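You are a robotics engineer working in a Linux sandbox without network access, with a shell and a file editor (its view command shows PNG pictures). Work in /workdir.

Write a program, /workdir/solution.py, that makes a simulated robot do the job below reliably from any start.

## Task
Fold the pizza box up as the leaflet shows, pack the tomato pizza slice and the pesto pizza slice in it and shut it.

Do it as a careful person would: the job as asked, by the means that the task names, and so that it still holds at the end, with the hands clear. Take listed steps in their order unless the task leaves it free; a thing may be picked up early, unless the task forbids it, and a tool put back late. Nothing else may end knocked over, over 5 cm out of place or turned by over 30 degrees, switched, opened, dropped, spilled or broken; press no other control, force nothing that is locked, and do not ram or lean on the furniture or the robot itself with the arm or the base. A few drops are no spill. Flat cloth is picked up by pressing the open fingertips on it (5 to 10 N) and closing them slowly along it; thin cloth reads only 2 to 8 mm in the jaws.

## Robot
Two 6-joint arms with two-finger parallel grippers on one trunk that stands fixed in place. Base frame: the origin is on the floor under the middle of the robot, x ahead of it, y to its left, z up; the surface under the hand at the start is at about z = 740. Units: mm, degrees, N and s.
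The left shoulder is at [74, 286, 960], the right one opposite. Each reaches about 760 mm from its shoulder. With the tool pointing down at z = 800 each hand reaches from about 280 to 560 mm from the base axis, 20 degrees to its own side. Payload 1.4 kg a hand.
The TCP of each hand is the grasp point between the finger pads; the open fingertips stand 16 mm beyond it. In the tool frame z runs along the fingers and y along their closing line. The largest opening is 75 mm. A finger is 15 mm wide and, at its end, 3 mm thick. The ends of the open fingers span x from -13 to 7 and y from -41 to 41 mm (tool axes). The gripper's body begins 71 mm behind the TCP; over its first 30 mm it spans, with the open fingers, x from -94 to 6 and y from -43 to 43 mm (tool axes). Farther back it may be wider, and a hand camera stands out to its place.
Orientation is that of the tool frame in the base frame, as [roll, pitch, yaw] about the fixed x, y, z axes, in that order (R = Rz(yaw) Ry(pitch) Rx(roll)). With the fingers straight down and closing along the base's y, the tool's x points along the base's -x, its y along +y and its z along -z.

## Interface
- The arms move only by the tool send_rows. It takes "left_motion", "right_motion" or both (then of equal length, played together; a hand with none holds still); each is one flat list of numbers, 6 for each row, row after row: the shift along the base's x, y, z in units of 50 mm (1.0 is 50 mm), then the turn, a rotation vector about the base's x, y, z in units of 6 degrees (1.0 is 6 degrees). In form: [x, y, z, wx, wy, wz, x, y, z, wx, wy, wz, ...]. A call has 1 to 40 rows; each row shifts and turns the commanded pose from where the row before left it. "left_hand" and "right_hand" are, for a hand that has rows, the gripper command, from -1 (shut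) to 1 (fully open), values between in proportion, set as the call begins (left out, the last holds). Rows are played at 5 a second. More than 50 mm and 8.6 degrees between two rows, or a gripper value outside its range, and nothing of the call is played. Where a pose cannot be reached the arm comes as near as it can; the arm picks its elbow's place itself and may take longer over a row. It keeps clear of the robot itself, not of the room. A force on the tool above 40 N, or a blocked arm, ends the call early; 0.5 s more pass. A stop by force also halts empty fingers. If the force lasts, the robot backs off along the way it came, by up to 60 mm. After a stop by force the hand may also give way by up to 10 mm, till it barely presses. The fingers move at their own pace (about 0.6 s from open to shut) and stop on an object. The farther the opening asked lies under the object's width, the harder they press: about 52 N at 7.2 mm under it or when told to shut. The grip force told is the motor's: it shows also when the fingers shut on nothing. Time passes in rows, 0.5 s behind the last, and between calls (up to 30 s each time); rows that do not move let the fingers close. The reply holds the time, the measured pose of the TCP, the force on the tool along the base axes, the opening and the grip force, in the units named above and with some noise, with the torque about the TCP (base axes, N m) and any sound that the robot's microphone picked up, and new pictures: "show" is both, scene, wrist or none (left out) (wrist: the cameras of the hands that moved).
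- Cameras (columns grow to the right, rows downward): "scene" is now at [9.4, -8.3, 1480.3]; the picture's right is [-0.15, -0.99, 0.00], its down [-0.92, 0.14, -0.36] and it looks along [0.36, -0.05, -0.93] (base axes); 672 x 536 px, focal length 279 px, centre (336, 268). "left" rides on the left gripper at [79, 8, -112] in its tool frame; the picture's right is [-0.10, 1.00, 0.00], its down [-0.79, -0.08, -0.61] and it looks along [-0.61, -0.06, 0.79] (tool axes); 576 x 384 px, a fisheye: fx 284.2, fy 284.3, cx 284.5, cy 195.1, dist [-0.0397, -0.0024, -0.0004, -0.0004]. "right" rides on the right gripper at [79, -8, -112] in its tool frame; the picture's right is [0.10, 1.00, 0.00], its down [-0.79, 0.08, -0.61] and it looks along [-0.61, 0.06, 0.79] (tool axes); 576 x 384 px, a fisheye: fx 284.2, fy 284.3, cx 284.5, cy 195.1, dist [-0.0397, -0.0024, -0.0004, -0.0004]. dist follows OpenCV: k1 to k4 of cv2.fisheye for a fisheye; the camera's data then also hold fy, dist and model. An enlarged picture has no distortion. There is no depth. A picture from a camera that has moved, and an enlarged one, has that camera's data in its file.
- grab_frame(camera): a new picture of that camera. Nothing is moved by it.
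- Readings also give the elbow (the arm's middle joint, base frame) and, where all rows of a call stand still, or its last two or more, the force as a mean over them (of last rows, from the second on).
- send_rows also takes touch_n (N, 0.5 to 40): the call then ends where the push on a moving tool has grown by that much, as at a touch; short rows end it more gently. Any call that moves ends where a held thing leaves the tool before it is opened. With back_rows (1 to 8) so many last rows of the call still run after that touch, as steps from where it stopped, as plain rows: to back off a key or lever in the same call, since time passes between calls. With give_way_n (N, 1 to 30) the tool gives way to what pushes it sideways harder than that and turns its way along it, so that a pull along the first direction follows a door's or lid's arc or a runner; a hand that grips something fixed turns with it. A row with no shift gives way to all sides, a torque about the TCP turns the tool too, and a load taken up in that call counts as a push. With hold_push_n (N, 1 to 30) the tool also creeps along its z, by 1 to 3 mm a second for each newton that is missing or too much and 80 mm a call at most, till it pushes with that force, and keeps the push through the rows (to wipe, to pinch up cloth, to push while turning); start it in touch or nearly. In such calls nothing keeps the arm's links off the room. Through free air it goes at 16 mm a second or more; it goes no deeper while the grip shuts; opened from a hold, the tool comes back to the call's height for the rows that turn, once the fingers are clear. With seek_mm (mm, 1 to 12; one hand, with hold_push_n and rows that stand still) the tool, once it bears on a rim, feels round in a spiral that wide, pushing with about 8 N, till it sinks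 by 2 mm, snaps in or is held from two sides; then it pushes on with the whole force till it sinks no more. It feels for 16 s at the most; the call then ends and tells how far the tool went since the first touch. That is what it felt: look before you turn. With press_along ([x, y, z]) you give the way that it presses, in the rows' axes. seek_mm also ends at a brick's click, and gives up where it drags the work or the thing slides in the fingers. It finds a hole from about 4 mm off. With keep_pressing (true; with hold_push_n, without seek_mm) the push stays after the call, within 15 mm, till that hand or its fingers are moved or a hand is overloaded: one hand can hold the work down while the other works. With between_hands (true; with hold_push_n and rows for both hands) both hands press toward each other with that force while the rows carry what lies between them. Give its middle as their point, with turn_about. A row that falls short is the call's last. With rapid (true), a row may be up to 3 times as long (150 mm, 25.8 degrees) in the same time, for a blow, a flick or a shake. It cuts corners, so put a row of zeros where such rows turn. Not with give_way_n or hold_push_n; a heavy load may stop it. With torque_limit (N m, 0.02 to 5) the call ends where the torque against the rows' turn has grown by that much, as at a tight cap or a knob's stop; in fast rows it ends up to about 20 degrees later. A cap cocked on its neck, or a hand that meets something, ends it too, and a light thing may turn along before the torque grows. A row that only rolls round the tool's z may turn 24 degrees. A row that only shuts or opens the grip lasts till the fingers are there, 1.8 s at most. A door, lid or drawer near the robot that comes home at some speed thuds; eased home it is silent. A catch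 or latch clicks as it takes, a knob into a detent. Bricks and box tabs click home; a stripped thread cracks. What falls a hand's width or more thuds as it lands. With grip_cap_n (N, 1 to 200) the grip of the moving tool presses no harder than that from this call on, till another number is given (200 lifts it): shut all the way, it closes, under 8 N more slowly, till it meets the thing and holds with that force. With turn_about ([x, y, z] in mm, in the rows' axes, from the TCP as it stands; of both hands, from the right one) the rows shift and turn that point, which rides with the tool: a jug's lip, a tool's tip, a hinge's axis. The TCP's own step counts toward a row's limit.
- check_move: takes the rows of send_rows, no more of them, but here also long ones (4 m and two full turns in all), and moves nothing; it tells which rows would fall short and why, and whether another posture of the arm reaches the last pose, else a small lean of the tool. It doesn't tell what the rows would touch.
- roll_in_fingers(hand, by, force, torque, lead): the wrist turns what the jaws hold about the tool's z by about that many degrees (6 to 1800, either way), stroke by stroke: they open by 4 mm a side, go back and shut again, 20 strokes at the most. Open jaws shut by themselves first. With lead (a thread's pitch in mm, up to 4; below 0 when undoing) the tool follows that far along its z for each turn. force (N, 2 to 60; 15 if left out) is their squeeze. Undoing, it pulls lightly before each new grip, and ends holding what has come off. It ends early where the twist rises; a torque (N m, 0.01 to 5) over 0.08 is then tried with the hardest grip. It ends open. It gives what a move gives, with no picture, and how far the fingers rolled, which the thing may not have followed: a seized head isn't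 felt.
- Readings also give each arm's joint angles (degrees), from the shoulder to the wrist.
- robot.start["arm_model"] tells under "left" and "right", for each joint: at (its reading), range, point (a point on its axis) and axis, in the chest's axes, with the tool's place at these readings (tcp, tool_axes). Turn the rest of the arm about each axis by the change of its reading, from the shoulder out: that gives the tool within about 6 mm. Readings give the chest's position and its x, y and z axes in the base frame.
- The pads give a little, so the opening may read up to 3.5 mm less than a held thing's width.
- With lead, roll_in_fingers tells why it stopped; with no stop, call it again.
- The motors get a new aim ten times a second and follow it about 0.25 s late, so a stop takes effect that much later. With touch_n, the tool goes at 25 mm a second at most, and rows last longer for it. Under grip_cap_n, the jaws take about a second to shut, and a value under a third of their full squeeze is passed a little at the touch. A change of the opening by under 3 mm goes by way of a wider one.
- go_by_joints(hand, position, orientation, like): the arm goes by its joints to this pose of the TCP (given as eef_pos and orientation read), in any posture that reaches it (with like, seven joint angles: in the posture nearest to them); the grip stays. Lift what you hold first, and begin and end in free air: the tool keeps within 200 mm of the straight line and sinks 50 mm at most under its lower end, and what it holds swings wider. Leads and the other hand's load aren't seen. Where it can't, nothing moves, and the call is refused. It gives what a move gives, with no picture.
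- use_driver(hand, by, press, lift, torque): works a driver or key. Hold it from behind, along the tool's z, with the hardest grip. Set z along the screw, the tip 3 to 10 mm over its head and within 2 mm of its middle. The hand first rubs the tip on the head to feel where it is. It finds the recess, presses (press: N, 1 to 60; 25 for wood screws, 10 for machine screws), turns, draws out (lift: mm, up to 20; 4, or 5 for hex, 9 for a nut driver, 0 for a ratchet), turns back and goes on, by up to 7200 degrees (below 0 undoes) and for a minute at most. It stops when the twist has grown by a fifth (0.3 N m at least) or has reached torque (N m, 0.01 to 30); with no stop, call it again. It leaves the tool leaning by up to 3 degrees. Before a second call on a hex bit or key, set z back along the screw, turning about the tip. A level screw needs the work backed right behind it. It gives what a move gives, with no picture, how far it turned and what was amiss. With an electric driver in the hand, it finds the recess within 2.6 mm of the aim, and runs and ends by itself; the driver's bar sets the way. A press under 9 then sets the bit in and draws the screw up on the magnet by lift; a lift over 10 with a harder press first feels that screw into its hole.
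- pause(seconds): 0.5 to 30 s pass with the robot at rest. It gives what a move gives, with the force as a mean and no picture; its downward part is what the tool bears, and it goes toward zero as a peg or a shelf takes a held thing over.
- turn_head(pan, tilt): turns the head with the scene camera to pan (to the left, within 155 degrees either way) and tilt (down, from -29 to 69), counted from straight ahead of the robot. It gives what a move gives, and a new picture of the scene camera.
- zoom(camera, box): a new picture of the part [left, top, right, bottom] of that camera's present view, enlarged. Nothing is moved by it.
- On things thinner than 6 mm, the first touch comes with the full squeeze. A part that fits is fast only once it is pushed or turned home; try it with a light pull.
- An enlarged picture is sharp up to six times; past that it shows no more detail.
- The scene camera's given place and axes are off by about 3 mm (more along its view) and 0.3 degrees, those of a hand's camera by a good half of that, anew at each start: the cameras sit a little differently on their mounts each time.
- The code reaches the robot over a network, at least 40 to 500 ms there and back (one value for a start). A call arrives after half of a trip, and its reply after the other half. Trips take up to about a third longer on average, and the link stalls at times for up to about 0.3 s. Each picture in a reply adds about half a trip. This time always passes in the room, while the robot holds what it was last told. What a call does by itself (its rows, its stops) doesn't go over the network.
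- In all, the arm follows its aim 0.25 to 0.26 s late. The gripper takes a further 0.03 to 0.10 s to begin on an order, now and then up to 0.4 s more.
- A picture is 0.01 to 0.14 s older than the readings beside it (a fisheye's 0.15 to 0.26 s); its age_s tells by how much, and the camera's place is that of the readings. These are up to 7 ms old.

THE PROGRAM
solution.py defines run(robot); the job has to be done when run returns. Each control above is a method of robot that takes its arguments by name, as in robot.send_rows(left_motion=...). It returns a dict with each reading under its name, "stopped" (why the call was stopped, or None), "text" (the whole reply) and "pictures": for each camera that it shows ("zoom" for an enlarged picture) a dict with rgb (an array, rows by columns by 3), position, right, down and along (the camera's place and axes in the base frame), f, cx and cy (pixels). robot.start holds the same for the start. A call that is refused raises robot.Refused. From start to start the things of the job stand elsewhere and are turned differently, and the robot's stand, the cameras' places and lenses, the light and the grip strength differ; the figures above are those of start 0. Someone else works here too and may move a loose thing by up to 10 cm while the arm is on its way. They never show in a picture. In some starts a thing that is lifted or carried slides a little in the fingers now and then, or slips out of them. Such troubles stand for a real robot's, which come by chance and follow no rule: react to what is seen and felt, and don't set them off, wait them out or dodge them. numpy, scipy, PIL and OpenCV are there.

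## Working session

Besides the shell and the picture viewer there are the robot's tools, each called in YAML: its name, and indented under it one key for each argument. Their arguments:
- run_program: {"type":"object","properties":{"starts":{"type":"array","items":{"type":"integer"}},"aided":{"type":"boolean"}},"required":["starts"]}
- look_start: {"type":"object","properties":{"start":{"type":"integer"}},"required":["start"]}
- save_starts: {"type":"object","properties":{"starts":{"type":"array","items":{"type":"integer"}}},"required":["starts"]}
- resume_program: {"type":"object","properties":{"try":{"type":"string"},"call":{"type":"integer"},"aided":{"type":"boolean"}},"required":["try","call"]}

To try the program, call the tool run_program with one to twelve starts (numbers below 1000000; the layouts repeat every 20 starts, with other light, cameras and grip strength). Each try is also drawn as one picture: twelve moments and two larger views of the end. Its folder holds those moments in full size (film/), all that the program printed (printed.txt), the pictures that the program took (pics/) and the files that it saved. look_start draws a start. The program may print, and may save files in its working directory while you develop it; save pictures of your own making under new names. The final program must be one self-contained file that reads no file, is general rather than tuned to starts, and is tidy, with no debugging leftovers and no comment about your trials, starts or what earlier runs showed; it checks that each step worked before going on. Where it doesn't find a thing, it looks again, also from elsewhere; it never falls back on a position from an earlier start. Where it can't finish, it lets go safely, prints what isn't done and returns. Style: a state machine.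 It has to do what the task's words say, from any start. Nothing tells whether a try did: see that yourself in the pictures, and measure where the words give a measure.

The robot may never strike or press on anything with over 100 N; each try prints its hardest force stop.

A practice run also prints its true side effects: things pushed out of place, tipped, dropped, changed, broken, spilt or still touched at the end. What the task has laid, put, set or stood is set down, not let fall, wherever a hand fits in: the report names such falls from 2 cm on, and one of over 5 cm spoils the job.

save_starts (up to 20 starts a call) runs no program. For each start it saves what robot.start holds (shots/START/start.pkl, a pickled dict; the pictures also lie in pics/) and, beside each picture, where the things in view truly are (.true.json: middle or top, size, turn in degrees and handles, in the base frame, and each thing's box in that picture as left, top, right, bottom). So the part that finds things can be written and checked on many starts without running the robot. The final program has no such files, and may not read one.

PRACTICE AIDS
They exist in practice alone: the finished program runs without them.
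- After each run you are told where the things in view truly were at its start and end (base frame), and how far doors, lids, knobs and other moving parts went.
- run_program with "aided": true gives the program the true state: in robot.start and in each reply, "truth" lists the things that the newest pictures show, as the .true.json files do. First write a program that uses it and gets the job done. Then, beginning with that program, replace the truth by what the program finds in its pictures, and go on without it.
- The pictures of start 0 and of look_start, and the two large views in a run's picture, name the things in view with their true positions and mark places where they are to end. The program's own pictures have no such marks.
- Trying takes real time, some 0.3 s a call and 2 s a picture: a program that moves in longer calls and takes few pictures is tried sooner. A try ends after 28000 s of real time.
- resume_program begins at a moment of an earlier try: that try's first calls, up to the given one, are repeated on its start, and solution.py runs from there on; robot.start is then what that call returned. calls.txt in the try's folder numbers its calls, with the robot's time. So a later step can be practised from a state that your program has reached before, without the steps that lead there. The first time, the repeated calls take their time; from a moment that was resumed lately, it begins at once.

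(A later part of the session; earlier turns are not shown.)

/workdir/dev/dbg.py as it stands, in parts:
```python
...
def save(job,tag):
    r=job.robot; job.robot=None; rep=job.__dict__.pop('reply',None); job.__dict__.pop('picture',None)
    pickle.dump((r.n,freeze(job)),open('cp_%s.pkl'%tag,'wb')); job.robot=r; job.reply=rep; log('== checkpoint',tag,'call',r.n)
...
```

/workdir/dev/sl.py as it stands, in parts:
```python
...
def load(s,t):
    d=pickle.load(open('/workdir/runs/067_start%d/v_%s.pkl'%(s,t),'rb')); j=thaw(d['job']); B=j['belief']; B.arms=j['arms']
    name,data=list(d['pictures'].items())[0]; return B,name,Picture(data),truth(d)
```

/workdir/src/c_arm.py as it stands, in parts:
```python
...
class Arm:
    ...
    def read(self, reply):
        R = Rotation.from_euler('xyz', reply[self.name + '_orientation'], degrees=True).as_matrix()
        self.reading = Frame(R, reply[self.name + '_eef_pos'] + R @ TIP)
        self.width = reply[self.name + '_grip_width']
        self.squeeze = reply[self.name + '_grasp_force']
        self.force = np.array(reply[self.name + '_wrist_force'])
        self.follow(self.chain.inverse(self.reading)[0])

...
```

```bash
cd /workdir; for f in dev/z5.py dev/z8.py dev/zc.py dev/zv.py dev/sl.py dev/r1.py dev/off.py L S; do echo "#### $f"; cat $f; done; ls dev runs | tail -120 | tr '\n' ' '
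```

```text
#### dev/z5.py
def main(j):
    h='right'; j.only=['inner','top','front']; C=j.crease('front'); g=Grasp(-1,0); a=j.arms[h]
    P=lambda x,z,w,n:Pose(g.axes(0),vec(x+w/2,0,z+g.heel()),-Z*n)
    j.do(h,C,'half',P(-26,15,28,5),width=28,cap=200,still=1,step=4)
    j.do(h,C,'down',P(-26,1.5,28,8),step=3)
    j.do(h,C,'up',P(-26,4,28,0),step=3)
    j.do(h,C,'squeeze',P(-8,4,10,1),width=0,cap=200,still=4,step=3)
    j.do(h,C,'ease',P(-8,4,10,1),cap=6,still=3)
    j.do(h,C,'push',P(-8,1.5,10,12),step=2,still=1)
    j.do(h,C,'test',P(-10,4,16,1),width=18,cap=200,still=1)
    T=tangles(j.reply)
    if T['top']+T['inner']<170: return
    j.do(h,C,'open',j.here(h,C),width=30); j.do(h,C,'clear',raised(j.here(h,C),60)); p=j.belief.tool('left'); j.move(left=[raised(p,4),raised(p,70)],step=12); j.cheat(); j.see(h,'after')
    save(j,'locked')
    j.park('right')
    fold(j,'left','wing-',153,86); save(j,'w1'); fold(j,'left','wing+',153,86); save(j,'w2'); fold(j,'left','flap',110,50,0)
#### dev/z8.py
def down(yaw,lean=0):
    return turn(-X,lean)@turn(Z,yaw)@np.diag([-1.,1,-1])
def best(j,h,make,options):
    m=[(min(j.arms[h].chain.inverse(placed(j.belief.box,p))[1] for p in make(o)),o) for o in options]; log('  options',[(round(a),o) for a,o in m]); return max(m)[1]
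def lidpt(b,l,s,depth):
    return vec(0,86.6+37.1*cos(b)+s*cos(b+l)-depth*sin(b+l),1.5+37.1*sin(b)+s*sin(b+l)+depth*cos(b+l))
def home(j):
    h='right'; j.use(h); j.only=['top','inner','front']; P=lambda o,z,n=None:Pose(down(o),vec(0,-81,z),None if n is None else -Z*n)
    o=best(j,h,lambda o:[P(o,40)],(90,-90)); j.visit(h,j.belief.box,P(o,60),66,810); j.see(h); C=j.belief.box
    j.do(h,C,'touch',P(o,41),step=4)
    for n in (10,18,25,29): j.do(h,C,'press',P(o,40,n),step=3)
    j.take(j.robot.pause(seconds=5)); j.do(h,C,'ease',P(o,41,0),step=6); j.do(h,C,'up',P(o,70),step=8)
def lift(j):
    h='right'; j.only=['back','lid','wing']; P=lambda o,z,n=None:Pose(down(o,-25),vec(35,35,z+5.5),None if n is None else -Z*n)
    o=best(j,h,lambda o:[P(o,0)],(90,-90)); j.visit(h,j.belief.box,P(o,55),0,810); j.see(h); C=j.belief.box
    j.do(h,C,'',P(o,-1),step=10); j.do(h,C,'hold',P(o,0,16),step=6)
    h='left'
    def W(o,b,l,depth=14): return Pose(down(o,20-(b+l)*.55),lidpt(b,l,122,depth)+X*-75.5)
    for o in (90,-90): log(o,down(o)@X,[round(j.arms[h].chain.inverse(placed(C,W(o,b,10)))[1]) for b in (0,30,60,95)])
    o=90 if (down(90)@X)[1]>0 else -90
    j.visit(h,C,W(o,0,0,55),30,800); j.see(h); C=j.belief.box
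    j.do(h,C,'',W(o,0,0),step=10); j.do(h,C,'pinch',W(o,0,0),width=0,cap=200,still=2); j.do(h,C,'',W(o,0,0),cap=12)
    for b0,b1 in((0,20),(20,50),(50,80),(80,95)):
        j.do(h,C,'raise %d'%b1,*[W(o,b,min(10,b*.6)) for b in np.linspace(b0,b1,5)[1:]],step=12,angle=4)
    j.do(h,C,'more',W(o,95,20),step=8); j.take(j.robot.pause(seconds=15))
    j.do(h,C,'back',*[W(o,b,l) for b,l in((88,10),(75,6),(62,3),(52,2))],step=12,angle=4)
    p=j.here(h,C); j.do(h,C,'',p,width=30,cap=200); j.do(h,C,'clear',drawn_back(p,50)); j.cheat(); j.see(h)
    p=j.belief.tool('right'); j.move(right=[raised(p,4),raised(p,70)],step=12); j.see('right')
def main(j):
    carry(j,'left',345,100,0,1); home(j); save(j,'home'); lift(j)
#### dev/zc.py
def down(yaw,lean=0):
    return turn(-X,lean)@turn(Z,yaw)@np.diag([-1.,1,-1])
def best(j,h,make,options):
    m=[(min(j.arms[h].chain.inverse(placed(j.belief.box,p))[1] for p in make(o)),o) for o in options]; log('  options',[(round(a),o) for a,o in m]); return max(m)[1]
def lidpt(b,l,s,depth):
    return vec(0,86.6+37.1*cos(b)+s*cos(b+l)-depth*sin(b+l),1.5+37.1*sin(b)+s*sin(b+l)+depth*cos(b+l))
def lift(j):
    h='right'; j.only=['back','lid','wing']; P=lambda o,z,n=None:Pose(down(o,-30),vec(25,4,z+3),None if n is None else -Z*n)
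    o=best(j,h,lambda o:[P(o,0)],(0,180)); j.visit(h,j.belief.box,P(o,55),0,810); j.see(h); C=j.belief.box
    j.do(h,C,'',P(o,-1),step=10); j.do(h,C,'hold',P(o,0,17),step=6)
    h='left'
    def W(o,b,l,depth=14): return Pose(down(o,20-(b+l)*.24),lidpt(b,l,122,depth)+X*-75.5)
    o=best(j,h,lambda o:[W(o,b,10) for b in (0,30,60,95)],(90,-90)); o=-90
    j.visit(h,C,W(o,0,0,55),30,800); j.see(h); C=j.belief.box
    j.do(h,C,'',W(o,0,0),step=10); j.do(h,C,'pinch',W(o,0,0),width=0,cap=200,still=2); j.do(h,C,'',W(o,0,0),cap=12)
    for b0,b1 in((0,20),(20,50),(50,80),(80,88)):
        j.do(h,C,'raise %d'%b1,*[W(o,b,min(5,b*.6)) for b in np.linspace(b0,b1,5)[1:]],step=12,angle=4)
    j.take(j.robot.pause(seconds=15))
    j.do(h,C,'back',*[W(o,b,l) for b,l in((80,4),(70,3),(60,2),(53,1))],step=12,angle=4)
    p=j.here(h,C); j.do(h,C,'',p,width=30,cap=200); j.do(h,C,'clear',drawn_back(p,70)); j.cheat(); j.see(h)
    p=j.belief.tool('right'); j.move(right=[raised(p,4),raised(p,70)],step=12); j.see('right')

def T(b,l,s=64,n=0,fwd=0,lean=22,edge=None):
    al=180-b-l; R=down(0,lean); u=vec(0,-cos(lean),sin(lean))
    tip=lidpt(b,l,s,-1.5-3*max(0,sin(al-lean))) if edge is None else lidpt(b,l,163,-1.5)+R@Z*25-u*(7+edge)
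    return Pose(R,tip-37.5*u,vec(0,-sin(al),-cos(al))*n-Y*fwd if n else None,R.T@u*37.5*(n-fwd)/(n+fwd+1e-9))
def both(j,C,tag,left,right,**k):
    r=j.move(left=[placed(C,p) for p in left],right=[placed(C,p) for p in right],**k); I=C.inverse()
    log('  ',tag,j.robot.n,'L',(I*j.belief.tool('left')).t,C.R.T@j.pushing('left'),'R',(I*j.belief.tool('right')).t,C.R.T@j.pushing('right'),tstr(r,j.only))
def lower(j):
    h='right'; j.only=['back','lid','wing','flap']; P=lambda o,y,z,n=None:Pose(down(o,-30),vec(0,y,z+1.5),None if n is None else -Z*n)
    o=0; j.visit(h,j.belief.box,P(o,-110,50),0,810); j.see(h); C=j.belief.box
    j.do(h,C,'',P(o,-100,5),P(o,-91,-1),step=10); j.do(h,C,'stop',P(o,-91,0,12),step=6)
    h='left'; b0=j.belief.angle('back')
    p=T(b0,0,edge=22,lean=12); j.visit(h,C,raised(p,75),75,930); j.see(h); C=j.belief.box
    j.do(h,C,'behind',p,step=15)
    j.do(h,C,'up',*[T(b,0,edge=0,lean=12) for b in np.linspace(b0,75,5)],step=12,angle=3)
    for way in(((90,2,130),(90,10,90),(90,20,64)),((90,30),(90,40)),((90,50),(90,60)),((90,70),(90,76))):
        j.do(h,C,'shut %d %d'%way[-1][:2],*[T(*w,n=2) for w in way],step=10,angle=3)
def exact(j,C,tag,tries=3,**ways):
    ways={h:[placed(C,p) for p in w] for h,w in ways.items()}; trim=j.__dict__.setdefault('trim',{h:np.zeros(6) for h in HANDS})
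    def trimmed(h,p):
        ch=j.arms[h].chain; return Pose(*ch.forward(ch.inverse(p)[0]+trim[h])[0],0*Z if p.push is None else p.push,p.at)
    for i in range(tries):
        r=j.move(**{h:[trimmed(h,p) for p in (w if i==0 else w[-1:])] for h,w in ways.items()},step=6,angle=3)
        errs={h:np.linalg.norm(w[-1].t-j.belief.tool(h).t) for h,w in ways.items()}
        if max(errs.values())<1.5: break
        if i<tries-1:
          for h,w in ways.items():
            a=j.arms[h]; trim[h]=trim[h]+np.clip(a.chain.inverse(w[-1])[0]-a.links(j.belief.x[OFFSETS[h]]),-2,2)*(errs[h]>1)
    I=C.inverse(); log('  ',tag,j.robot.n,i,{h[0]:(I*j.belief.tool(h)).t-I(w[-1].t) for h,w in ways.items()},'FL',C.R.T@j.pushing('left'),'FR',C.R.T@j.pushing('right'),tstr(r,j.only))
def tuck(j):
    C=j.belief.box; j.only=['back','lid','flap']; P=lambda y,z:Pose(down(0,-20),vec(0,y,z))
    L=lambda y,z,lean:Pose(down(0,lean),vec(0,y-37.5*cos(lean),z+37.5*sin(lean)))
    exact(j,C,'rear',left=[L(97,21,28)]); exact(j,C,'back',left=[L(89,21,28)])
    j.do('right',C,'',P(-100,6),P(-108,30),P(-106,52),step=8); exact(j,C,'ready',right=[P(-98,52)])
    exact(j,C,'push',left=[L(88,21,28)],right=[P(-85,48),P(-72,48)])
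    D=lambda lean,n:L(88,22,lean)._replace(push=-Z*n,at=down(0,lean).T@vec(0,-cos(lean),sin(lean))*37.5)
    exact(j,C,'lower',left=[D(23,6)],right=[P(-73,45)],tries=1)
    exact(j,C,'lower',left=[D(20,12)],right=[P(-73,45)],tries=1)
    exact(j,C,'lower',left=[D(20,18)],right=[P(-73,45)],tries=1)
    exact(j,C,'out',left=[D(18,10)],right=[P(-90,48),P(-110,70)],tries=1)
    exact(j,C,'home',left=[D(13,8)],tries=1); j.trim['left']*=0
    j.take(j.robot.pause(seconds=15)); h='left'; p=j.here(h,C); q=Pose(p.R,p.t+vec(0,8,4))
    j.do(h,C,'off',q,step=3); j.do(h,C,'off',raised(q,20),step=5); j.do(h,C,'off',raised(q,60),Pose(q.R,q.t+vec(0,100,110))); j.take(j.robot.pause(seconds=30)); j.do(h,C,'later')
#### dev/zv.py
def keep(j,tag,r):
    pickle.dump(dict(pictures=r['pictures'],truth=r.get('truth'),job=freeze({k:v for k,v in j.__dict__.items() if k in('arms','belief')})),open('v_%s.pkl'%tag,'wb'))
def main(j):
    ways={h:j.route(h,Pose(turn(Z,sg*35)@np.diag([-1.,1,-1]),vec(230,sg*500,960)),900) for h,sg in(('left',1),('right',-1))}
    j.move(step=45,angle=8,**ways); r=j.take(j.robot.turn_head(pan=0,tilt=62)); keep(j,'scene',r); T=truth(r); h='right'; ch=j.arms[h].chain
    log({n:(t['centre'],t['yaw'],t.get('size')) for n,t in T.items() if n in('leaflet','serving board')})
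    for k,n in enumerate(('tomato pizza slice','pesto pizza slice')):
        S=flat(*T[n]['centre'][:2],T[n]['yaw'],752)
        P=lambda o,z:Pose(turn(Z,o[0])@turn(Y,o[1])@np.diag([-1.,1,-1]),vec(0,0,z+7*abs(sin(o[1]))))
        m,o=max((min(10,*(ch.inverse(placed(S,P(o,z)))[1] for z in(2,70)))-abs(o[1])*.1,o) for o in itertools.product((0,180),(0,-15,15,-30,30))); log(n,m,o)
        j.visit(h,S,P(o,70),75,830); keep(j,'hover%d'%k,j.move(show='wrist',right=[]))
        j.move(right=[placed(S,P(o,32))],step=12); keep(j,'low%d'%k,j.move(show='wrist',right=[]))
    j.only=None; j.do(h,S,'down',P(o,3),step=8,pic=False); j.do(h,S,'grip',P(o,3),width=0,cap=12,still=4,pic=False); j.do(h,S,'up',P(o,20),step=8,pic=False)
    r=j.move(show='wrist',right=[placed(S,P(o,55))],step=12,still=2); keep(j,'held',r); log(truth(r).get(n))
    j.do(h,S,'down',P(o,2),step=8,pic=False); j.do(h,S,'open',P(o,2),width=62,still=2,pic=False); j.do(h,S,'up',P(o,60),step=12,pic=False)
#### dev/sl.py
exec(open('/workdir/dev/off.py').read())
def load(s,t):
    d=pickle.load(open('/workdir/runs/067_start%d/v_%s.pkl'%(s,t),'rb')); j=thaw(d['job']); B=j['belief']; B.arms=j['arms']
    name,data=list(d['pictures'].items())[0]; return B,name,Picture(data),truth(d)
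#### dev/r1.py
import pickle,glob,sys
import numpy as np
src=''.join(open(f).read()+'\n' for f in sorted(glob.glob('/workdir/src/*.py'))); exec(src)
np.set_printoptions(precision=1,suppress=True,linewidth=200)
st=pickle.load(open('/workdir/shots/6/start.pkl','rb')); arms={h:Arm(h,st) for h in HANDS}
zc=open('/workdir/dev/zc.py').read(); exec(zc)
#### dev/off.py
import glob,os,json,sys,time
CHECKPOINT=None
exec(''.join(open(f).read()+'\n' for f in sorted(glob.glob('/workdir/src/*.py'))))
os.chdir('/tmp'); exec(open('/workdir/dev/dbg.py').read()); os.chdir('/workdir')
from PIL import Image
def loadpic(f):
    d=json.load(open(f[:-4]+'.json')); d['rgb']=np.array(Image.open(f).convert('RGB')); return d
#### L
for d in $(ls -d runs/*|tail -${1:-1}); do echo "=== $d"; cat $d/log.txt; done
#### S
sh L $1 | sed 's/[fb]e[+-]=8[0-9] //g; s/[fb]e[+-]=9[01] //g; s/side[+-]=[89][0-9] //g' | cut -c1-${2:-170} | grep -v '^ see\|choose\|trim\| set '
model.py off.py r1.py sl.py t1.py t2.py t3.py t4.py t5.py t6.py t7.py t8.py t9.py tf.py track0.py x1.py y1.py y2.py y3.py z1.py z2.py z3.py z4.py z5.py z6.py z7.py z8.py z9.py zc.py zlib.py zs.py zv.py  runs: 002_start6 003_start6 004_start6 005_start6 006_start6 006_start9 007_start6 008_start6 009_start6 010_start6 011_start6 012_start6 013_start6 014_start6 015_start6 016_start6 017_start6 018_start6 019_start6 020_start6 021_start6 022_start6 023_start6 024_start6 025_start6 026_start6 027_start6 028_start6 029_start6 030_start6 031_start6 032_start6 033_start6 034_start6 035_start6 036_start6 037_start6 038_start6 039_start13 039_start17 039_start2 039_start6 040_start17 041_start6 042_start6 043_start6 044_start6 045_start6 046_start6 047_start6 048_start6 049_start6 050_start6 051_start6 052_start6 053_start6 054_start6 055_start17 055_start6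 056_start11 056_start13 056_start16 056_start17 056_start19 056_start6 057_start16 057_start6 058_start6 059_start6 060_start6 061_start6 062_start6 063_start6 064_start6 065_start6 066_start6 067_start0 067_start1 067_start10 067_start2 067_start3 067_start4 067_start5 067_start7 067_start8 067_start9 
```

```bash
cd /workdir; grep -v '^ see\|choose\|trim' runs/058_start6/log.txt | sed 's/[fb]e[+-]=8[0-9] //g; s/[fb]e[+-]=9[01] //g' | cut -c1-170 | head -70; ls runs/067_start7 runs/067_start7/pics
```

```text
   soft 289 in [-29.   -0.7  -1.2] w 63.7 g 6.6 roll -2 F [ -0.4  -0.6 -15.2] |12| T(344,102,1,-5,0)  lag [ 0  3  0 -2  4  0] 22mm
   squeeze 291 in [-23.3  -2.1  -1.2] w 55.6 g 9.2 roll -2 F [ -3.8  -1.3 -19.9] |19| T(344,102,1,-5,0)  lag [ 0  4  0 -7  5  0] 28mm
   roll 9 292 in [-24.1  -1.8  -1.8] w 54.0 g 9.0 roll 9 F [ -3.6  -1.4 -20.2] |20| T(344,102,1,-5,0) wing-=23 lag [  0   4  -1 -12   4   3] 52mm
   roll 19 293 in [-24.6  -2.2  -1.8] w 50.2 g 10.9 roll 19 F [ -4.7  -1.1 -20.9] |20| T(344,102,1,-5,0) wing-=43 lag [  0   3  -1 -18   3   3] 81mm
REST see 297 l 129/129 B(348,101,-5.9) front=90 inner=100 side+=90 side-=89 top=78 wing-=19 | T(346,103,1,-6,0) inner=100 side+=90 side-=89 top=78 wing-=18
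RES wing- N22 S15.0 th0 -1 [23, 43] rest 19 shift 2 g9 w56
   soft 303 in [-32.2  -2.2  -1.3] w 64.5 g 6.9 roll 1 F [  0.1  -0.5 -15.2] |12| T(345,104,1,-6,0) wing-=19 lag [ 0  3  1 -2  4  0] 23mm
   squeeze 305 in [-33.4  -2.5  -1.5] w 63.4 g 12.0 roll 2 F [ -3.7  -0.6 -22.6] |23| T(345,104,1,-6,0) wing-=20 lag [ 0  4  0 -8  4  2] 32mm
   roll 14 306 in [-34.5  -2.5  -2. ] w 57.9 g 9.3 roll 14 F [ -3.5  -1.1 -20. ] |20| T(345,104,1,-6,0) wing-=52 lag [  0   4  -1 -14   3   4] 61mm
   roll 24 307 in [-33.1  -4.9  -2.4] w 39.4 g 5.0 roll 24 F [ -4.8  -0.5 -20.5] |19| T(350,102,1,-7,0) wing-=72 lag [  0   3  -1 -20   1   4] 87mm
   more 21 308 in [-34.3  -6.7  -2.5] w 23.7 g 13.1 roll 24 F [ -6.1  -0.  -21.4] |22| T(358,99,1,-11,0) wing-=59 lag [  0   3  -1 -22   0   4] 97mm
   flat 16 309 in [-33.1  -4.5  -1.2] w 23.3 g 12.8 roll 18 F [ -4.7   1.  -18.6] |17| T(358,99,1,-11,0) wing-=52 lag [  0   3   0 -16   0   3] 65mm
REST see 314 l 102/119 B(358,97,-12.0) front=90 inner=100 side+=90 side-=89 top=78 wing-=38 | T(360,97,0,-12,0) inner=100 side+=90 side-=89 top=78 wing-=38
RES wing- N22 S15.0 th0 19 [52, 72, 59, 52] rest 38 shift 11 g12 w63
   soft 320 in [-39.2  -1.   -1.6] w 66.6 g 6.7 roll 1 F [  0.3  -0.6 -15.7] |12| T(359,98,1,-12,0) wing-=38 lag [ 0  4  1 -2  4  0] 29mm
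   squeeze 322 in [-39.3  -1.8  -1.6] w 63.1 g 8.8 roll 1 F [ -3.9  -0.5 -23.1] |21| T(359,98,1,-12,0) wing-=40 lag [ 0  4  1 -9  4  2] 32mm
   roll 14 323 in [-37.2  -4.1  -1.3] w 35.6 g 7.3 roll 14 F [ -3.4  -0.7 -21.2] |19| T(360,98,1,-12,0) wing-=109 lag [  0   4   0 -13   3   2] 52mm
   roll 24 324 in [-36.3  -1.6  -2.7] w 25.9 g 0.1 roll 25 F [ -6.2  -0.4 -21.2] |23| T(361,98,1,-12,0) wing-=124 lag [  0   4  -1 -22   0   4] 97mm
   more 26 325 in [-40.4  -0.5  -2.6] w 25.7 g 0.1 roll 26 F [ -6.8  -0.1 -22.8] |23| T(363,97,1,-13,0) wing-=124 lag [  0   4  -1 -24   0   4] 104mm
   flat 13 326 in [-39.6  -1.3  -0.6] w 26.7 g 4.3 roll 15 F [ -4.6   0.6 -18.9] |17| T(363,97,1,-13,0) wing-=125 lag [  0   3   1 -14   0   2] 55mm
REST see 331 l 101/125 B(365,94,-14.1) front=90 inner=100 side+=89 side-=89 top=78 wing-=75 | T(365,96,1,-14,0) inner=100 side+=89 side-=89 top=78 wing-=74
RES wing- N22 S15.0 th0 39 [109, 124, 124, 125] rest 75 shift 5 g9 w63
   soft 337 in [-42.9  -3.7  -1.7] w 58.5 g 0.1 roll 6 F [  0.3  -0.2 -16.1] |12| T(364,97,1,-13,0) wing-=77 lag [ 0  4  1 -3  3  1] 27mm
   squeeze 339 in [-44.1  -4.1  -2.6] w 47.7 g 9.7 roll 6 F [ -3.7  -0.5 -21.1] |21| T(364,97,1,-13,0) wing-=104 lag [  0   5   0 -10   3   2] 39mm
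   roll 14 340 in [-44.6  -3.9  -3.1] w 30.0 g 1.2 roll 14 F [ -3.8  -0.5 -21.5] |19| T(364,97,1,-13,0) wing-=159 lag [  0   4   1 -14   2   3] 56mm
   roll 24 341 in [-46.3  -1.8  -4.2] w 28.6 g 0.0 roll 24 F [ -5.8  -0.3 -21.5] |23| T(364,97,1,-13,0) wing-=150 lag [  0   5  -1 -22   0   4] 95mm
   more 29 342 in [-47.7  -2.2  -2.6] w 28.6 g 0.1 roll 24 F [ -6.1  -0.2 -22.1] |22| T(364,97,1,-13,0) wing-=150 lag [  0   4  -1 -23   0   4] 98mm
   flat 11 343 in [-46.8  -1.2  -1.9] w 28.7 g 0.1 roll 13 F [ -3.8   0.4 -18.5] |15| T(364,97,1,-13,0) wing-=160 lag [  0   3   1 -12   0   2] 46mm
REST see 348 l 125/127 B(366,93,-13.8) front=90 inner=100 side+=89 side-=89 top=78 wing-=96 | T(365,96,0,-14,0) inner=100 side+=89 side-=89 top=78 wing-=96
RES wing- N22 S15.0 th0 74 [159, 150, 150, 160] rest 96 shift 1 g10 w48
== checkpoint w1 call 348
   soft 354 in [-37.8   0.9  -4.1] w 64.8 g 3.5 roll -3 F [ -0.7  -0.1 -16.6] |16| T(366,96,1,-14,0)  lag [ 0  5  3 -1  4  0] 57mm
   squeeze 356 in [-42.6   2.8  -5. ] w 58.8 g 15.6 roll -4 F [ -4.3  -0.1 -21.2] |19| T(364,96,1,-13,0) wing+=2 lag [-1  7  4  3  6 -1] 90mm
   roll 9 357 in [-43.6   1.8  -5. ] w 57.2 g 15.7 roll 8 F [ -3.7  -0.3 -19.4] |20| T(364,96,1,-13,0) wing+=26 lag [-1  7  5  8  6 -2] 110mm
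   roll 19 358 in [-46.5  -1.2  -4.8] w 44.8 g 0.0 roll 16 F [ -3.4  -0.7 -17.8] |16| T(359,97,1,-12,0) wing+=18 lag [-1  6  5 10  5 -3] 116mm
REST see 362 l 116/117 B(353,96,-12.3) front=90 inner=100 side+=89 side-=89 top=78 wing+=19 wing-=97 | T(355,98,0,-12,0) inner=100 side+=89 side-=89 top=78 wing+=18 wing-
RES wing+ N22 S15.0 th0 -0 [26, 18] rest 19 shift 12 g16 w59
   soft 368 in [-41.7   3.2  -3.1] w 66.5 g 5.3 roll -1 F [  0.3  -0.5 -17.4] |15| T(355,98,1,-12,0) wing+=19 lag [ 0  4  3 -2  3 -1] 52mm
   squeeze 370 in [-47.6   2.8  -4.4] w 65.2 g 10.1 roll -1 F [ -4.   -0.4 -21.6] |20| T(355,98,1,-12,0) wing+=21 lag [ 0  7  4  4  6 -2] 91mm
   roll 14 371 in [-46.9   0.5  -4.2] w 57.3 g 9.3 roll 12 F [ -3.9  -0.6 -20. ] |19| T(355,98,1,-12,0) wing+=55 lag [-1  6  5 10  6 -3] 119mm
   roll 24 372 in [-54.1  -0.1  -3.6] w 45.9 g 3.8 roll 20 F [ -2.8  -1.1 -17.9] |16| T(343,99,1,-10,0) wing+=67 lag [ 0  6  4 11  5 -3] 114mm
REST see 376 l 102/102 B(330,95,-5.2) front=90 inner=100 side+=89 side-=89 top=78 wing+=37 wing-=96 | T(327,96,1,-5,0) inner=100 side+=89 side-=89 top=78 wing+=34 wing-=9
RES wing+ N22 S15.0 th0 19 [55, 67] rest 37 shift 22 g10 w65
   soft 382 in [-45.7   2.7  -2.6] w 67.0 g 3.7 roll -0 F [  0.1  -0.4 -16.5] |12| T(328,96,1,-5,0) wing+=35 lag [ 0  4  2 -1  3 -1] 43mm
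   squeeze 384 in [-44.4   4.2  -3.6] w 46.1 g 5.0 roll -2 F [ -3.9  -0.6 -21.3] |18| T(326,96,1,-4,0) wing+=58 lag [ 0  6  4  4  5 -2] 80mm
   roll 14 385 in [-55.6   2.6  -3.6] w 26.5 g 3.5 roll 10 F [ -4.2  -0.8 -19.9] |18| T(314,96,1,-3,0) wing+=103 lag [-1  5  5 10  5 -3] 109mm
   roll 24 386 in [-64.4  -0.   -4. ] w 25.9 g 0.2 roll 19 F [ -2.8  -1.2 -17.9] |16| T(306,96,1,-3,0) wing+=110 lag [-1  5  4 11  4 -3] 113mm
   more 25 387 in [-62.6   0.3  -3.3] w 25.8 g 0.0 roll 20 F [ -3.2  -1.1 -17.4] |16| T(306,96,1,-3,0) wing+=111 lag [-1  5  4 12  5 -3] 114mm
   flat 13 388 in [-63.4   2.3  -2.5] w 25.9 g 2.9 roll 10 F [ -3.2  -0.5 -17.5] |13| T(304,96,1,-3,0) wing+=103 lag [ 0  5  3  8  5 -2] 85mm
REST see 393 l 109/113 B(309,95,-2.5) front=90 inner=100 side+=89 side-=89 top=78 wing+=65 wing-=97 | T(303,97,1,-3,0) inner=100 side+=89 side-=89 top=78 wing+=62 wing-=9
RES wing+ N22 S15.0 th0 36 [103, 110, 111, 103] rest 65 shift 18 g5 w46
   soft 399 in [-51.8   5.2  -2. ] w 57.6 g 0.7 roll 1 F [  0.5  -0.8 -16.7] |13| T(303,97,1,-3,0) wing+=78 lag [ 0  3  2 -1  3 -1] 37mm
   squeeze 401 in [-58.4   4.4  -3. ] w 50.0 g 8.7 roll 1 F [ -4.2  -0.6 -21.2] |18| T(303,97,1,-3,0) wing+=94 lag [ 0  5  4  6  5 -2] 82mm
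   roll 14 402 in [-68.4   2.7  -3. ] w 40.9 g 5.5 roll 10 F [ -3.2  -1.4 -22.2] |18| T(294,97,1,-2,0) wing+=137 lag [-1  5  4  9  5 -3] 99mm
   roll 24 403 in [-68.    0.9  -3.4] w 29.3 g 0.2 roll 19 F [ -2.3  -1.6 -19.5] |15| T(294,97,1,-2,0) wing+=151 lag [-1  5  4 11  4 -3] 107mm
   more 29 404 in [-68.8   2.4  -3.6] w 28.9 g 0.1 roll 20 F [ -2.3  -1.6 -20.4] |16| T(293,97,1,-2,0) wing+=152 lag [ 0  5  4 12  5 -3] 113mm
   flat 11 405 in [-66.9   3.9  -2.3] w 28.5 g 0.1 roll 8 F [ -2.8  -0.8 -18.3] |14| T(293,97,1,-2,0) wing+=165 lag [ 0  4  3  7  5 -2] 75mm
REST see 410 l 112/114 B(292,98,-2.5) front=90 inner=100 side+=89 side-=89 top=78 wing+=98 wing-=96 | T(292,97,1,-2,0) inner=100 side+=89 side-=89 top=78 wing+=99 wing-=9
RES wing+ N22 S15.0 th0 63 [137, 151, 152, 165] rest 98 shift 12 g9 w50
== checkpoint w2 call 410
   soft 416 in [-36.4   1.2  -0.1] w 66.8 g 8.4 roll -3 F [ -0.3   0.1 -19.3] |13| T(292,99,1,-2,0)  lag [ 0  3  2 -5 -1  1] 20mm
   squeeze 418 in [-38.1   0.   -0.2] w 63.7 g 9.9 roll -3 F [ -4.    0.2 -21.7] |18| T(292,99,1,-2,0)  lag [ 1  4  3 -4 -4  1] 33mm
   roll 9 419 in [-40.7   0.6  -0.2] w 61.4 g 13.5 roll 7 F [ -2.   -0.  -19.4] |17| T(292,93,0,-2,0) flap=24 lag [ 1  3  3 -4 -5  3] 35mm
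   roll 19 420 in [-40.4  -0.1   0.2] w 49.9 g 0.1 roll 16 F [ -2.3  -0.2 -18.8] |10| T(292,84,1,-2,0) flap=22 lag [ 1  3  2 -4 -8  3] 39mm
REST see 424 l 151/181 B(288,82,-3.1) flap=19 front=99 inner=100 side+=90 side-=89 top=78 wing+=99 wing-=95 | T(292,81,1,-2,0) flap=18 inner=100 side+=89 side-=89 wing+=9
RES flap N22 S15.0 th0 1 [24, 22] rest 19 shift 16 g10 w64
   soft 430 in [-41.7  -1.5  -1.4] w 70.2 g 7.6 roll -0 F [  1.2   0.2 -17.4] |12| T(292,82,1,-2,0) flap=19 lag [ 0  2  2 -4  1  1] 17mm
   squeeze 432 in [-47.1  -2.4  -1.3] w 69.2 g 8.7 roll -1 F [ -3.9   0.3 -21.3] |17| T(292,81,1,-2,0) flap=19 lag [ 1  3  3 -3 -4  2] 34mm
   roll 14 433 in [-44.3  -2.7  -1. ] w 59.6 g 7.9 roll 12 F [ -3.   -0.1 -19.4] |16| T(293,79,1,-2,0) flap=54 lag [ 1  3  2 -4 -7  3] 38mm
   roll 24 434 in [-44.7  -4.9  -1.1] w 41.4 g 4.7 roll 20 F [ -4.4  -0.5 -17.1] |17| T(292,62,1,-3,0) flap=62 lag [  1   3   2  -5 -10   4] 46mm
runs/067_start7:
calls.txt
calltimes.txt
cp_end.pkl
film
film.png
log.txt
pics
printed.txt
solution.py
v_held.pkl
v_hover0.pkl
v_hover1.pkl
v_low0.pkl
v_low1.pkl
v_scene.pkl

runs/067_start7/pics:
000_left.json
000_left.png
000_right.json
000_right.png
000_scene.json
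000_scene.png
001_scene.json
001_scene.png
003_scene.json
003_scene.png
005_right.json
005_right.png
008_right.json
008_right.png
010_right.json
010_right.png
013_right.json
013_right.png
018_right.json
018_right.png
```

```bash
cd /workdir; cat mont.py; cat > dev/t10.py <<'E'
exec(open('/workdir/dev/sl.py').read())
ims=[]
for s in (7,2,5,3):
    B,n,p,T=load(s,'scene'); ims.append(p.data['rgb'])
Image.fromarray(np.vstack([np.hstack(ims[:2]),np.hstack(ims[2:])])).save('/tmp/a.png')
E
python3 dev/t10.py
```

```text
import sys
from PIL import Image, ImageDraw
def mont(files,out,cols=2,scale=1.0,label=True):
    ims=[Image.open(f).convert('RGB') for f in files]
    w=max(i.width for i in ims);h=max(i.height for i in ims)
    w=int(w*scale);h=int(h*scale)
    rows=(len(ims)+cols-1)//cols
    W=Image.new('RGB',(w*cols,h*rows))
    for j,im in enumerate(ims):
        im=im.resize((int(im.width*scale),int(im.height*scale)),Image.LANCZOS)
        if label:
            d=ImageDraw.Draw(im); d.rectangle([0,0,150,12],fill=(0,0,0)); d.text((2,0),files[j].split('/')[-1],fill=(255,255,0))
        W.paste(im,((j%cols)*w,(j//cols)*h))
    W.save(out)
if __name__=='__main__':
    mont(sys.argv[4:],sys.argv[1],int(sys.argv[2]),float(sys.argv[3]))Traceback (most recent call last):
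  File "/workdir/dev/t10.py", line 1, in <module>
    exec(open('/workdir/dev/sl.py').read())
    ~~~~^^^^^^^^^^^^^^^^^^^^^^^^^^^^^^^^^^^
  File "<string>", line 1, in <module>
  File "<string>", line 3, in <module>
  File "<string>", line 14, in <module>
    from scipy._lib import _pep440
    from scipy._lib._testutils import PytestTester
    import shutil
    import zlib
  File "/workdir/dev/zlib.py", line 1, in <module>
    LENGTH['top']=40.3
    ^^^^^^
NameError: name 'LENGTH' is not defined
```

View /tmp/a.png

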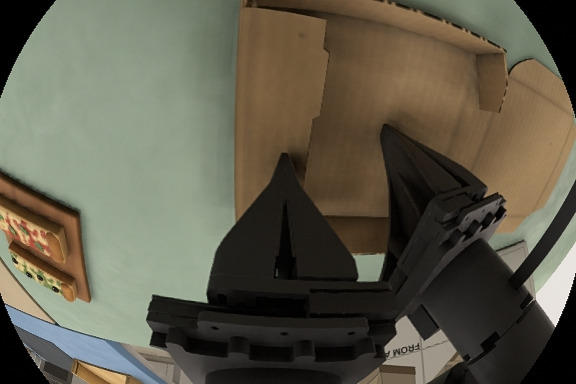

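```bash
cd /workdir; mkdir -p t; mv dev/t10.py t/; python3 t/t10.py; cp -r src src_v1; cp -r dev dev_v1
```

```text
(no output)
```

View /tmp/a.png

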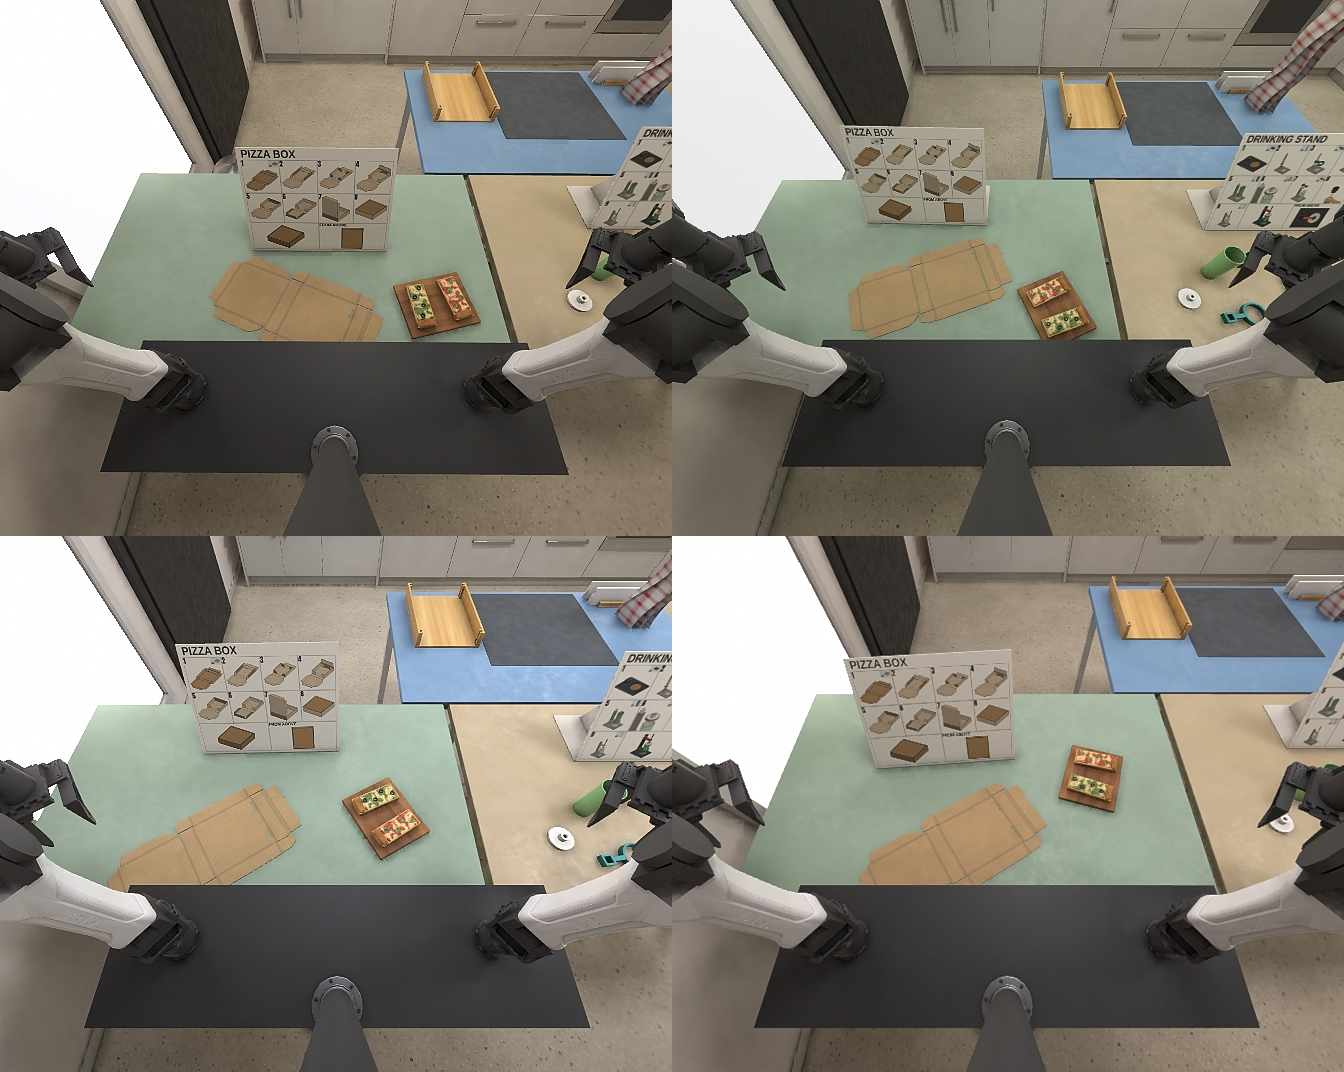

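```bash
cd /workdir; grep -l "click" runs/*/log.txt; grep -l "plough" runs/*/log.txt; f() { grep -v '^ see\|choose\|trim' $1 | sed 's/[fb]e[+-]=8[0-9] //g; s/[fb]e[+-]=9[01] //g; s/lag \[.*\]//' | cut -c1-150; }; f runs/055_start6/log.txt | tail -48
```

```text
runs/059_start6/log.txt
runs/033_start6/log.txt
runs/036_start6/log.txt
runs/041_start6/log.txt
runs/047_start6/log.txt
runs/048_start6/log.txt
  NOTE 1 taken
t0 1797947904.5714715
  stroke wing- th0 -0 inner -40 r0 -3.0
   soft 8 in [-31.9   1.4  -2.1] w 68.2 g 5.9 roll -2 F [ -0.3   0.4 -23.1] |23| T(354,120,1,1,0) 
   set 9 in [-34.5   1.6  -1.8] w 68.2 g 5.9 roll -2 F [ -3.    0.8 -23.9] |27| T(354,120,1,1,0) 
   squeeze 10 in [-32.8   1.6  -1.1] w 65.7 g 11.9 roll -2 F [ -3.2   0.3 -25.9] |22| T(354,120,1,1,0) 
   roll 20 11 in [-34.8   3.3  -3.1] w 48.1 g 0.1 roll 19 F [ -3.5   0.8 -21.9] |24| T(355,120,1,1,0) wing-=18
   roll 27 12 in [-35.5   3.2  -4. ] w 23.6 g 0.0 roll 24 F [ -5.1   0.9 -21.5] |23| T(354,120,1,1,0) wing-=18
   roll 34 13 in [-36.7   2.7  -5.5] w 23.2 g 0.1 roll 33 F [ -6.5   0.6 -24.5] |27| T(354,120,1,1,0) wing-=18
  NOTE 14 stopped in row 2 (left hand): the arm was blocked (hand on something outside); the commanded pose is now the measured one
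TROUBLE the arm stopped: stopped in row 2 (left hand): the arm was blocked (hand on something outside); the commanded pose is now the measured one 14
== checkpoint fail call 14
```

```bash
cd /workdir; f() { grep -v '^ see\|choose\|trim' $1 | sed 's/[fb]e[+-]=8[0-9] //g; s/[fb]e[+-]=9[01] //g; s/lag \[.*\]//; s/side[+-]=[89][0-9] //g' | cut -c1-150; }; f runs/048_start6/log.txt | grep -v 'set \|squeeze 1\| A \|lift' | tail -42; echo; f runs/049_start6/log.txt | head -10;  f runs/050_start6/log.txt | head -10; f runs/059_start6/log.txt | head -12
```

```text
  stroke top th0 1 inner -30 r0 -3.0 
   squeeze 213 in [-37.    1.3  -4.8] w 68.9 g 15.3 roll -4 F [ -4.4  -0.5 -25.5] |30| T(347,98,1,-5,0) fe-=89
REST see 218 l 169/207 B(349,99,-5.0) top=2 | T(347,99,1,-5,0) top=2
  stroke top th0 2 inner -30 r0 -3.0 
   squeeze 227 in [-35.2  -1.7  -5.3] w 69.8 g 13.3 roll -3 F [ -4.1  -0.3 -26.9] |29| T(347,97,1,-5,0) top=2
REST see 232 l 144/182 B(350,99,-4.9) top=4 | T(347,98,1,-5,0) top=3
  stroke top th0 5 inner -30 r0 -3.0 
REST see 244 l 157/179 B(350,102,-5.0) inner=17 top=9 | T(347,101,1,-5,0) inner=16 top=9
== checkpoint stroked call 244
   hold 248 in [-6.2 -5.2 -2.3] w 0.1 g 37.6 roll 19 F [  0.8  -0.5 -20.8] |21| T(347,101,0,-5,0) top=9
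   under 251 in [72.3 -0.1  0.2] w 0.0 g 39.9 roll -35 F [-1.1  0.1 -1.6] |2| T(347,101,0,-5,0) inner=16 top=9
== checkpoint under call 251
   plough [70.  1.] 252 in [71.8 -0.2 -0.2] w 0.0 g 40.2 roll -35 F [-0.3  0.1 -0.3] |1| T(347,101,0,-5,0) inner=16 top=9
   plough [64. 14.] 253 in [68.6 -0.3  8.1] w 0.0 g 39.6 roll -35 F [ 0.3 -0.3  1. ] |2| T(347,101,0,-5,0) front=4 inner=20 top=12
   plough [56. 30.] 254 in [62.9 -0.9 23.4] w 0.0 g 40.4 roll -34 F [-0.1 -0.2  2.3] |2| T(347,101,0,-5,0) front=11 inner=25 top=16
   plough [44. 44.] 255 in [50.2 -0.1 39. ] w 0.0 g 39.9 roll -34 F [-1.4 -0.2  1.9] |3| T(347,101,0,-5,0) front=21 inner=28 top=19
   plough [43. 44.] 256 in [30.6 -0.7 54.5] w 35.7 g 0.1 roll -35 F [-3.3  0.2  0.4] |2| T(347,101,0,-5,0) front=42 inner=31 top=21
   plough [27. 49.] 257 in [ 9.4  0.6 63.8] w 35.7 g 0.0 roll -36 F [-2.3  0.2  0.2] |3| T(347,101,0,-5,0) front=67 inner=28 top=18
   plough [12. 50.] 258 in [-3.1  0.1 63.7] w 35.8 g 0.0 roll -36 F [-2.2  0.2 -0.6] |3| T(347,101,0,-5,0) front=78 inner=28 top=18
   plough [ 2. 48.] 259 in [-14.9  -0.4  61.4] w 35.8 g 0.1 roll -32 F [-1.1  0.  -1.1] |5| T(347,101,0,-5,0) front=89 inner=28 top=18
   plough [-5. 45.] 260 in [-20.3  -0.3  56.3] w 35.8 g 0.0 roll -21 F [-1.3  0.1 -3. ] |4| T(347,101,0,-5,0) front=91 inner=34 top=24
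   plough [-8. 41.] 261 in [-24.6  -0.4  49.6] w 35.8 g 0.0 roll -11 F [-1.4  0.3 -4.7] |5| T(347,101,0,-5,0) front=91 inner=41 top=33
   plough [-9. 35.] 262 in [-27.7  -0.3  36.8] w 35.8 g 0.0 roll -1 F [-0.8  0.4 -4.8] |7| T(347,101,0,-5,0) front=91 inner=41 top=58
   plough [-8. 26.] 263 in [-26.4  -0.5  27.1] w 35.7 g 0.1 roll -0 F [-0.7  0.3 -6.2] |5| T(347,101,0,-5,0) front=91 inner=40 top=72
   plough [-6. 18.] 264 in [-27.3   0.   16.1] w 35.7 g 0.3 roll -1 F [-0.1  0.3 -6.2] |4| T(347,101,0,-5,0) front=91 inner=38 top=90
== checkpoint over call 264
   squeeze 265 in [-21.2  -0.4  17.3] w 24.6 g 3.6 roll -0 F [ 0.2  0.2 -6.3] |5| T(347,101,0,-5,0) front=89 inner=43 top=98
   squeeze 266 in [-13.8  -1.6  14.9] w 17.2 g 25.1 roll -0 F [ 0.2  0.1 -6.1] |5| T(347,101,0,-5,0) front=89 inner=60 top=96
   squeeze 267 in [-13.9  -1.4  16. ] w 16.1 g 54.3 roll -0 F [ 0.3  0.2 -6.3] |7| T(347,101,0,-5,0) front=90 inner=68 top=89
   open 268 in [-22.7  -0.2  15.4] w 27.0 g 1.8 roll -1 F [-0.2 -0.3 -1.8] |2| T(347,101,0,-5,0) front=89 inner=52 top=88
   clear 269 in [-25.5  -1.   74.9] w 29.4 g 0.0 roll -1 F [-0.1 -0.2  0.8] |2| T(347,101,0,-5,0) front=52 inner=33 top=52
after see 271 r 173/204 B(346,102,-5.9) front=52 inner=33 top=53 | T(346,102,0,-5,0) front=52 inner=33 top=52
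== checkpoint end call 271

   down 265 in [-28.7   2.4  -1.8] w 36.1 g 0.2 roll -1 F [ 0.8 -0.1 -6.1] |6| T(347,101,0,-5,0) front=87 inner=39 top=92
   squeeze 266 in [-24.8   1.9  -1.6] w 29.2 g 30.8 roll -1 F [ 0.7 -0.  -5.2] |6| T(347,101,0,-5,0) front=88 inner=90 top=52
   squeeze 267 in [-7.6 -0.3 -1.4] w 8.6 g 25.9 roll 0 F [-0.2 -0.2 -6.3] |5| T(347,101,0,-5,0) front=90 inner=111 top=69
   open 268 in [-22.4   2.1   0.7] w 29.8 g 0.8 roll -0 F [ 0.4 -0.1 -1.9] |2| T(347,101,0,-5,0) front=85 inner=78 top=67
   clear 269 in [-26.7   4.4  34.5] w 31.3 g 10.7 roll -0 F [ 2.7  0.1 10.8] |11| T(347,102,14,-5,9) front=81 inner=85 top=52
after see 271 r 79/106 B(345,101,-5.7) back=3 front=74 inner=90 lid=-6 top=49 | T(340,95,29,-5,9) back=3 front=82 inner=90 lid=3 top=49
== checkpoint locked call 271
== checkpoint end call 271
   half 265 in [-19.1  -0.5  15.7] w 23.1 g 5.9 roll -0 F [ 0.4  0.1 -3.7] |4| T(347,101,0,-5,0) front=90 inner=45 top=98
   down 266 in [-18.7  -0.5  14.8] w 23.0 g 4.4 roll 0 F [-0.7  0.3 -7.8] |7| T(347,101,0,-5,0) front=90 inner=46 top=98
   squeeze 267 in [-15.2  -1.8  14.9] w 17.8 g 26.1 roll -0 F [-0.6  0.3 -5.8] |5| T(347,101,0,-5,0) front=90 inner=58 top=96
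   ease 268 in [-15.7  -1.7  15.4] w 18.3 g 8.0 roll -0 F [-0.6  0.3 -5.5] |4| T(347,101,0,-5,0) front=90 inner=58 top=97
   push 269 in [-14.6  -2.1  12.6] w 17.9 g 7.6 roll -0 F [ -0.9   0.3 -17.2] |17| T(347,101,0,-5,0) front=89 inner=58 top=97
   test 270 in [-17.2  -0.1  11.5] w 19.4 g 6.3 roll -1 F [-0.2 -0.  -4.7] |4| T(347,101,0,-5,0) front=89 inner=59 top=96
== checkpoint end call 270
carried see 464 l 146/151 B(349,104,-0.3) flap=58 front=90 inner=100 top=79 wing+=100 wing-=95 | T(348,103,1,0,0) front=89 inner=100 top=79 wing+=98
  options [(24, 90), (-16, -90)]
   touch 468 in [-34.7 -82.4  39.6] w 65.7 g 0.1 roll 0 F [-0.4 -0.4  0.5] |3| T(348,103,1,0,0) front=89 inner=100 top=79  5mm
  NOTE 469 heard: click, click
   press 469 in [-34.6 -81.1  37.9] w 65.4 g 0.0 roll -0 F [-0.3 -0.3 -7.3] |10| T(348,103,1,0,0) front=89 inner=98 top=81  29mm
   press 470 in [-35.5 -82.2  35.2] w 65.4 g 0.1 roll -1 F [ -0.3  -0.3 -15.1] |18| T(348,103,1,0,0) front=90 inner=90 top=88  52mm
   press 471 in [-35.6 -82.2  33.9] w 65.4 g 0.0 roll -1 F [ -0.5  -0.3 -21.7] |24| T(348,103,1,0,0) front=90 inner=90 top=89  72mm
   press 472 in [-37.1 -83.4  32.8] w 65.4 g 0.1 roll -1 F [ -0.6  -0.3 -24.9] |28| T(348,103,1,0,0) front=90 inner=90 top=89  82mm
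   ease 474 in [-34.2 -82.1  39.1] w 65.7 g 0.1 roll -0 F [-0.6 -0.1  2.7] |1| T(348,103,1,0,0) front=89 inner=90 top=89  3mm
   up 475 in [-33.4 -81.6  67.8] w 65.7 g 0.1 roll 0 F [-0.9 -0.1  4.7] |2| T(348,103,1,0,0) front=89 inner=90 top=89  7mm
== checkpoint home call 475
  options [(16, 90), (-20, -90)]
```

```bash
cd /workdir; f() { grep -v '^ see\|choose\|trim' $1 | sed 's/[fb]e[+-]=8[0-9] //g; s/[fb]e[+-]=9[01] //g; s/lag \[.*\]//; s/side[+-]=[89][0-9] //g' | cut -c1-150; }; f runs/051_start6/log.txt | head -11; echo; f runs/047_start6/log.txt | grep 'REST\|clear\|after\|drag\|carried\|TROUB\|NOTE' | head -40
```

```text
   half 265 in [-24.3   0.5  17.2] w 28.6 g 2.9 roll -1 F [ 0.3  0.2 -4.9] |5| T(347,101,0,-5,0) front=89 inner=41 top=95
  NOTE 266 stopped in row 7 (right hand): the held thing left the tool; the commanded pose is now the measured one
TROUBLE the arm stopped: stopped in row 7 (right hand): the held thing left the tool; the commanded pose is now the measured one 266
== checkpoint fail call 266

REST see 133 l 130/140 B(379,107,-0.8) be-=-18 fe-=-17 | T(376,108,0,0,0) be-=-18 fe-=-18 side-=89
REST see 149 l 129/155 B(373,106,-0.2) be+=-18 be-=-18 fe+=-18 fe-=-18 | T(372,108,0,0,0) be+=-18 be-=-18 fe+=-18 fe-=-18 side-=88
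   clear 160 in [-19.6 -26.7  70.7] w 24.1 g 0.1 roll -0 F [-0.3 -0.1  1.5] |1| T(371,106,1,-1,0) side-=89
after see 161 l 229/292 B(370,104,-1.0) be+=-18 fe+=-19 fe-=-17 | T(371,106,1,-1,0) be+=-18 fe+=-18 fe-=-18 side-=89
   clear 171 in [-7.8 29.9 68.6] w 23.8 g 0.1 roll 1 F [ 0.  -0.2  0.8] |1| T(377,106,0,1,0) side+=89
after see 172 l 200/214 B(375,105,-0.3) fe+=-19 fe-=-17 | T(377,106,0,1,0) fe+=-18 side-=89
   clear 182 in [-23.8  27.9  68.9] w 24.0 g 0.1 roll 1 F [-0.4  0.2  2.5] |1| T(377,108,1,1,0) side-=88
after see 183 l 233/241 B(377,102,0.5) fe+=-18 | T(377,108,1,1,0) fe+=-18 side-=88
carried see 191 l 147/166 B(333,95,0.1) fe+=-18 | T(333,98,0,1,0) fe+=-18 side-=89
   clear 202 in [-15.  -27.3  67.7] w 24.1 g 0.0 roll 1 F [0.3 0.  1.2] |3| T(347,99,1,-5,0) side+=89
after see 203 r 139/146 B(342,100,-4.4) wing+=-2 | T(347,99,1,-5,0) side-=89
REST see 217 l 144/174 B(348,99,-4.8) | T(347,100,1,-5,0) side-=89
REST see 230 l 143/157 B(351,101,-4.7) top=2 | T(347,101,1,-5,0) top=2
```

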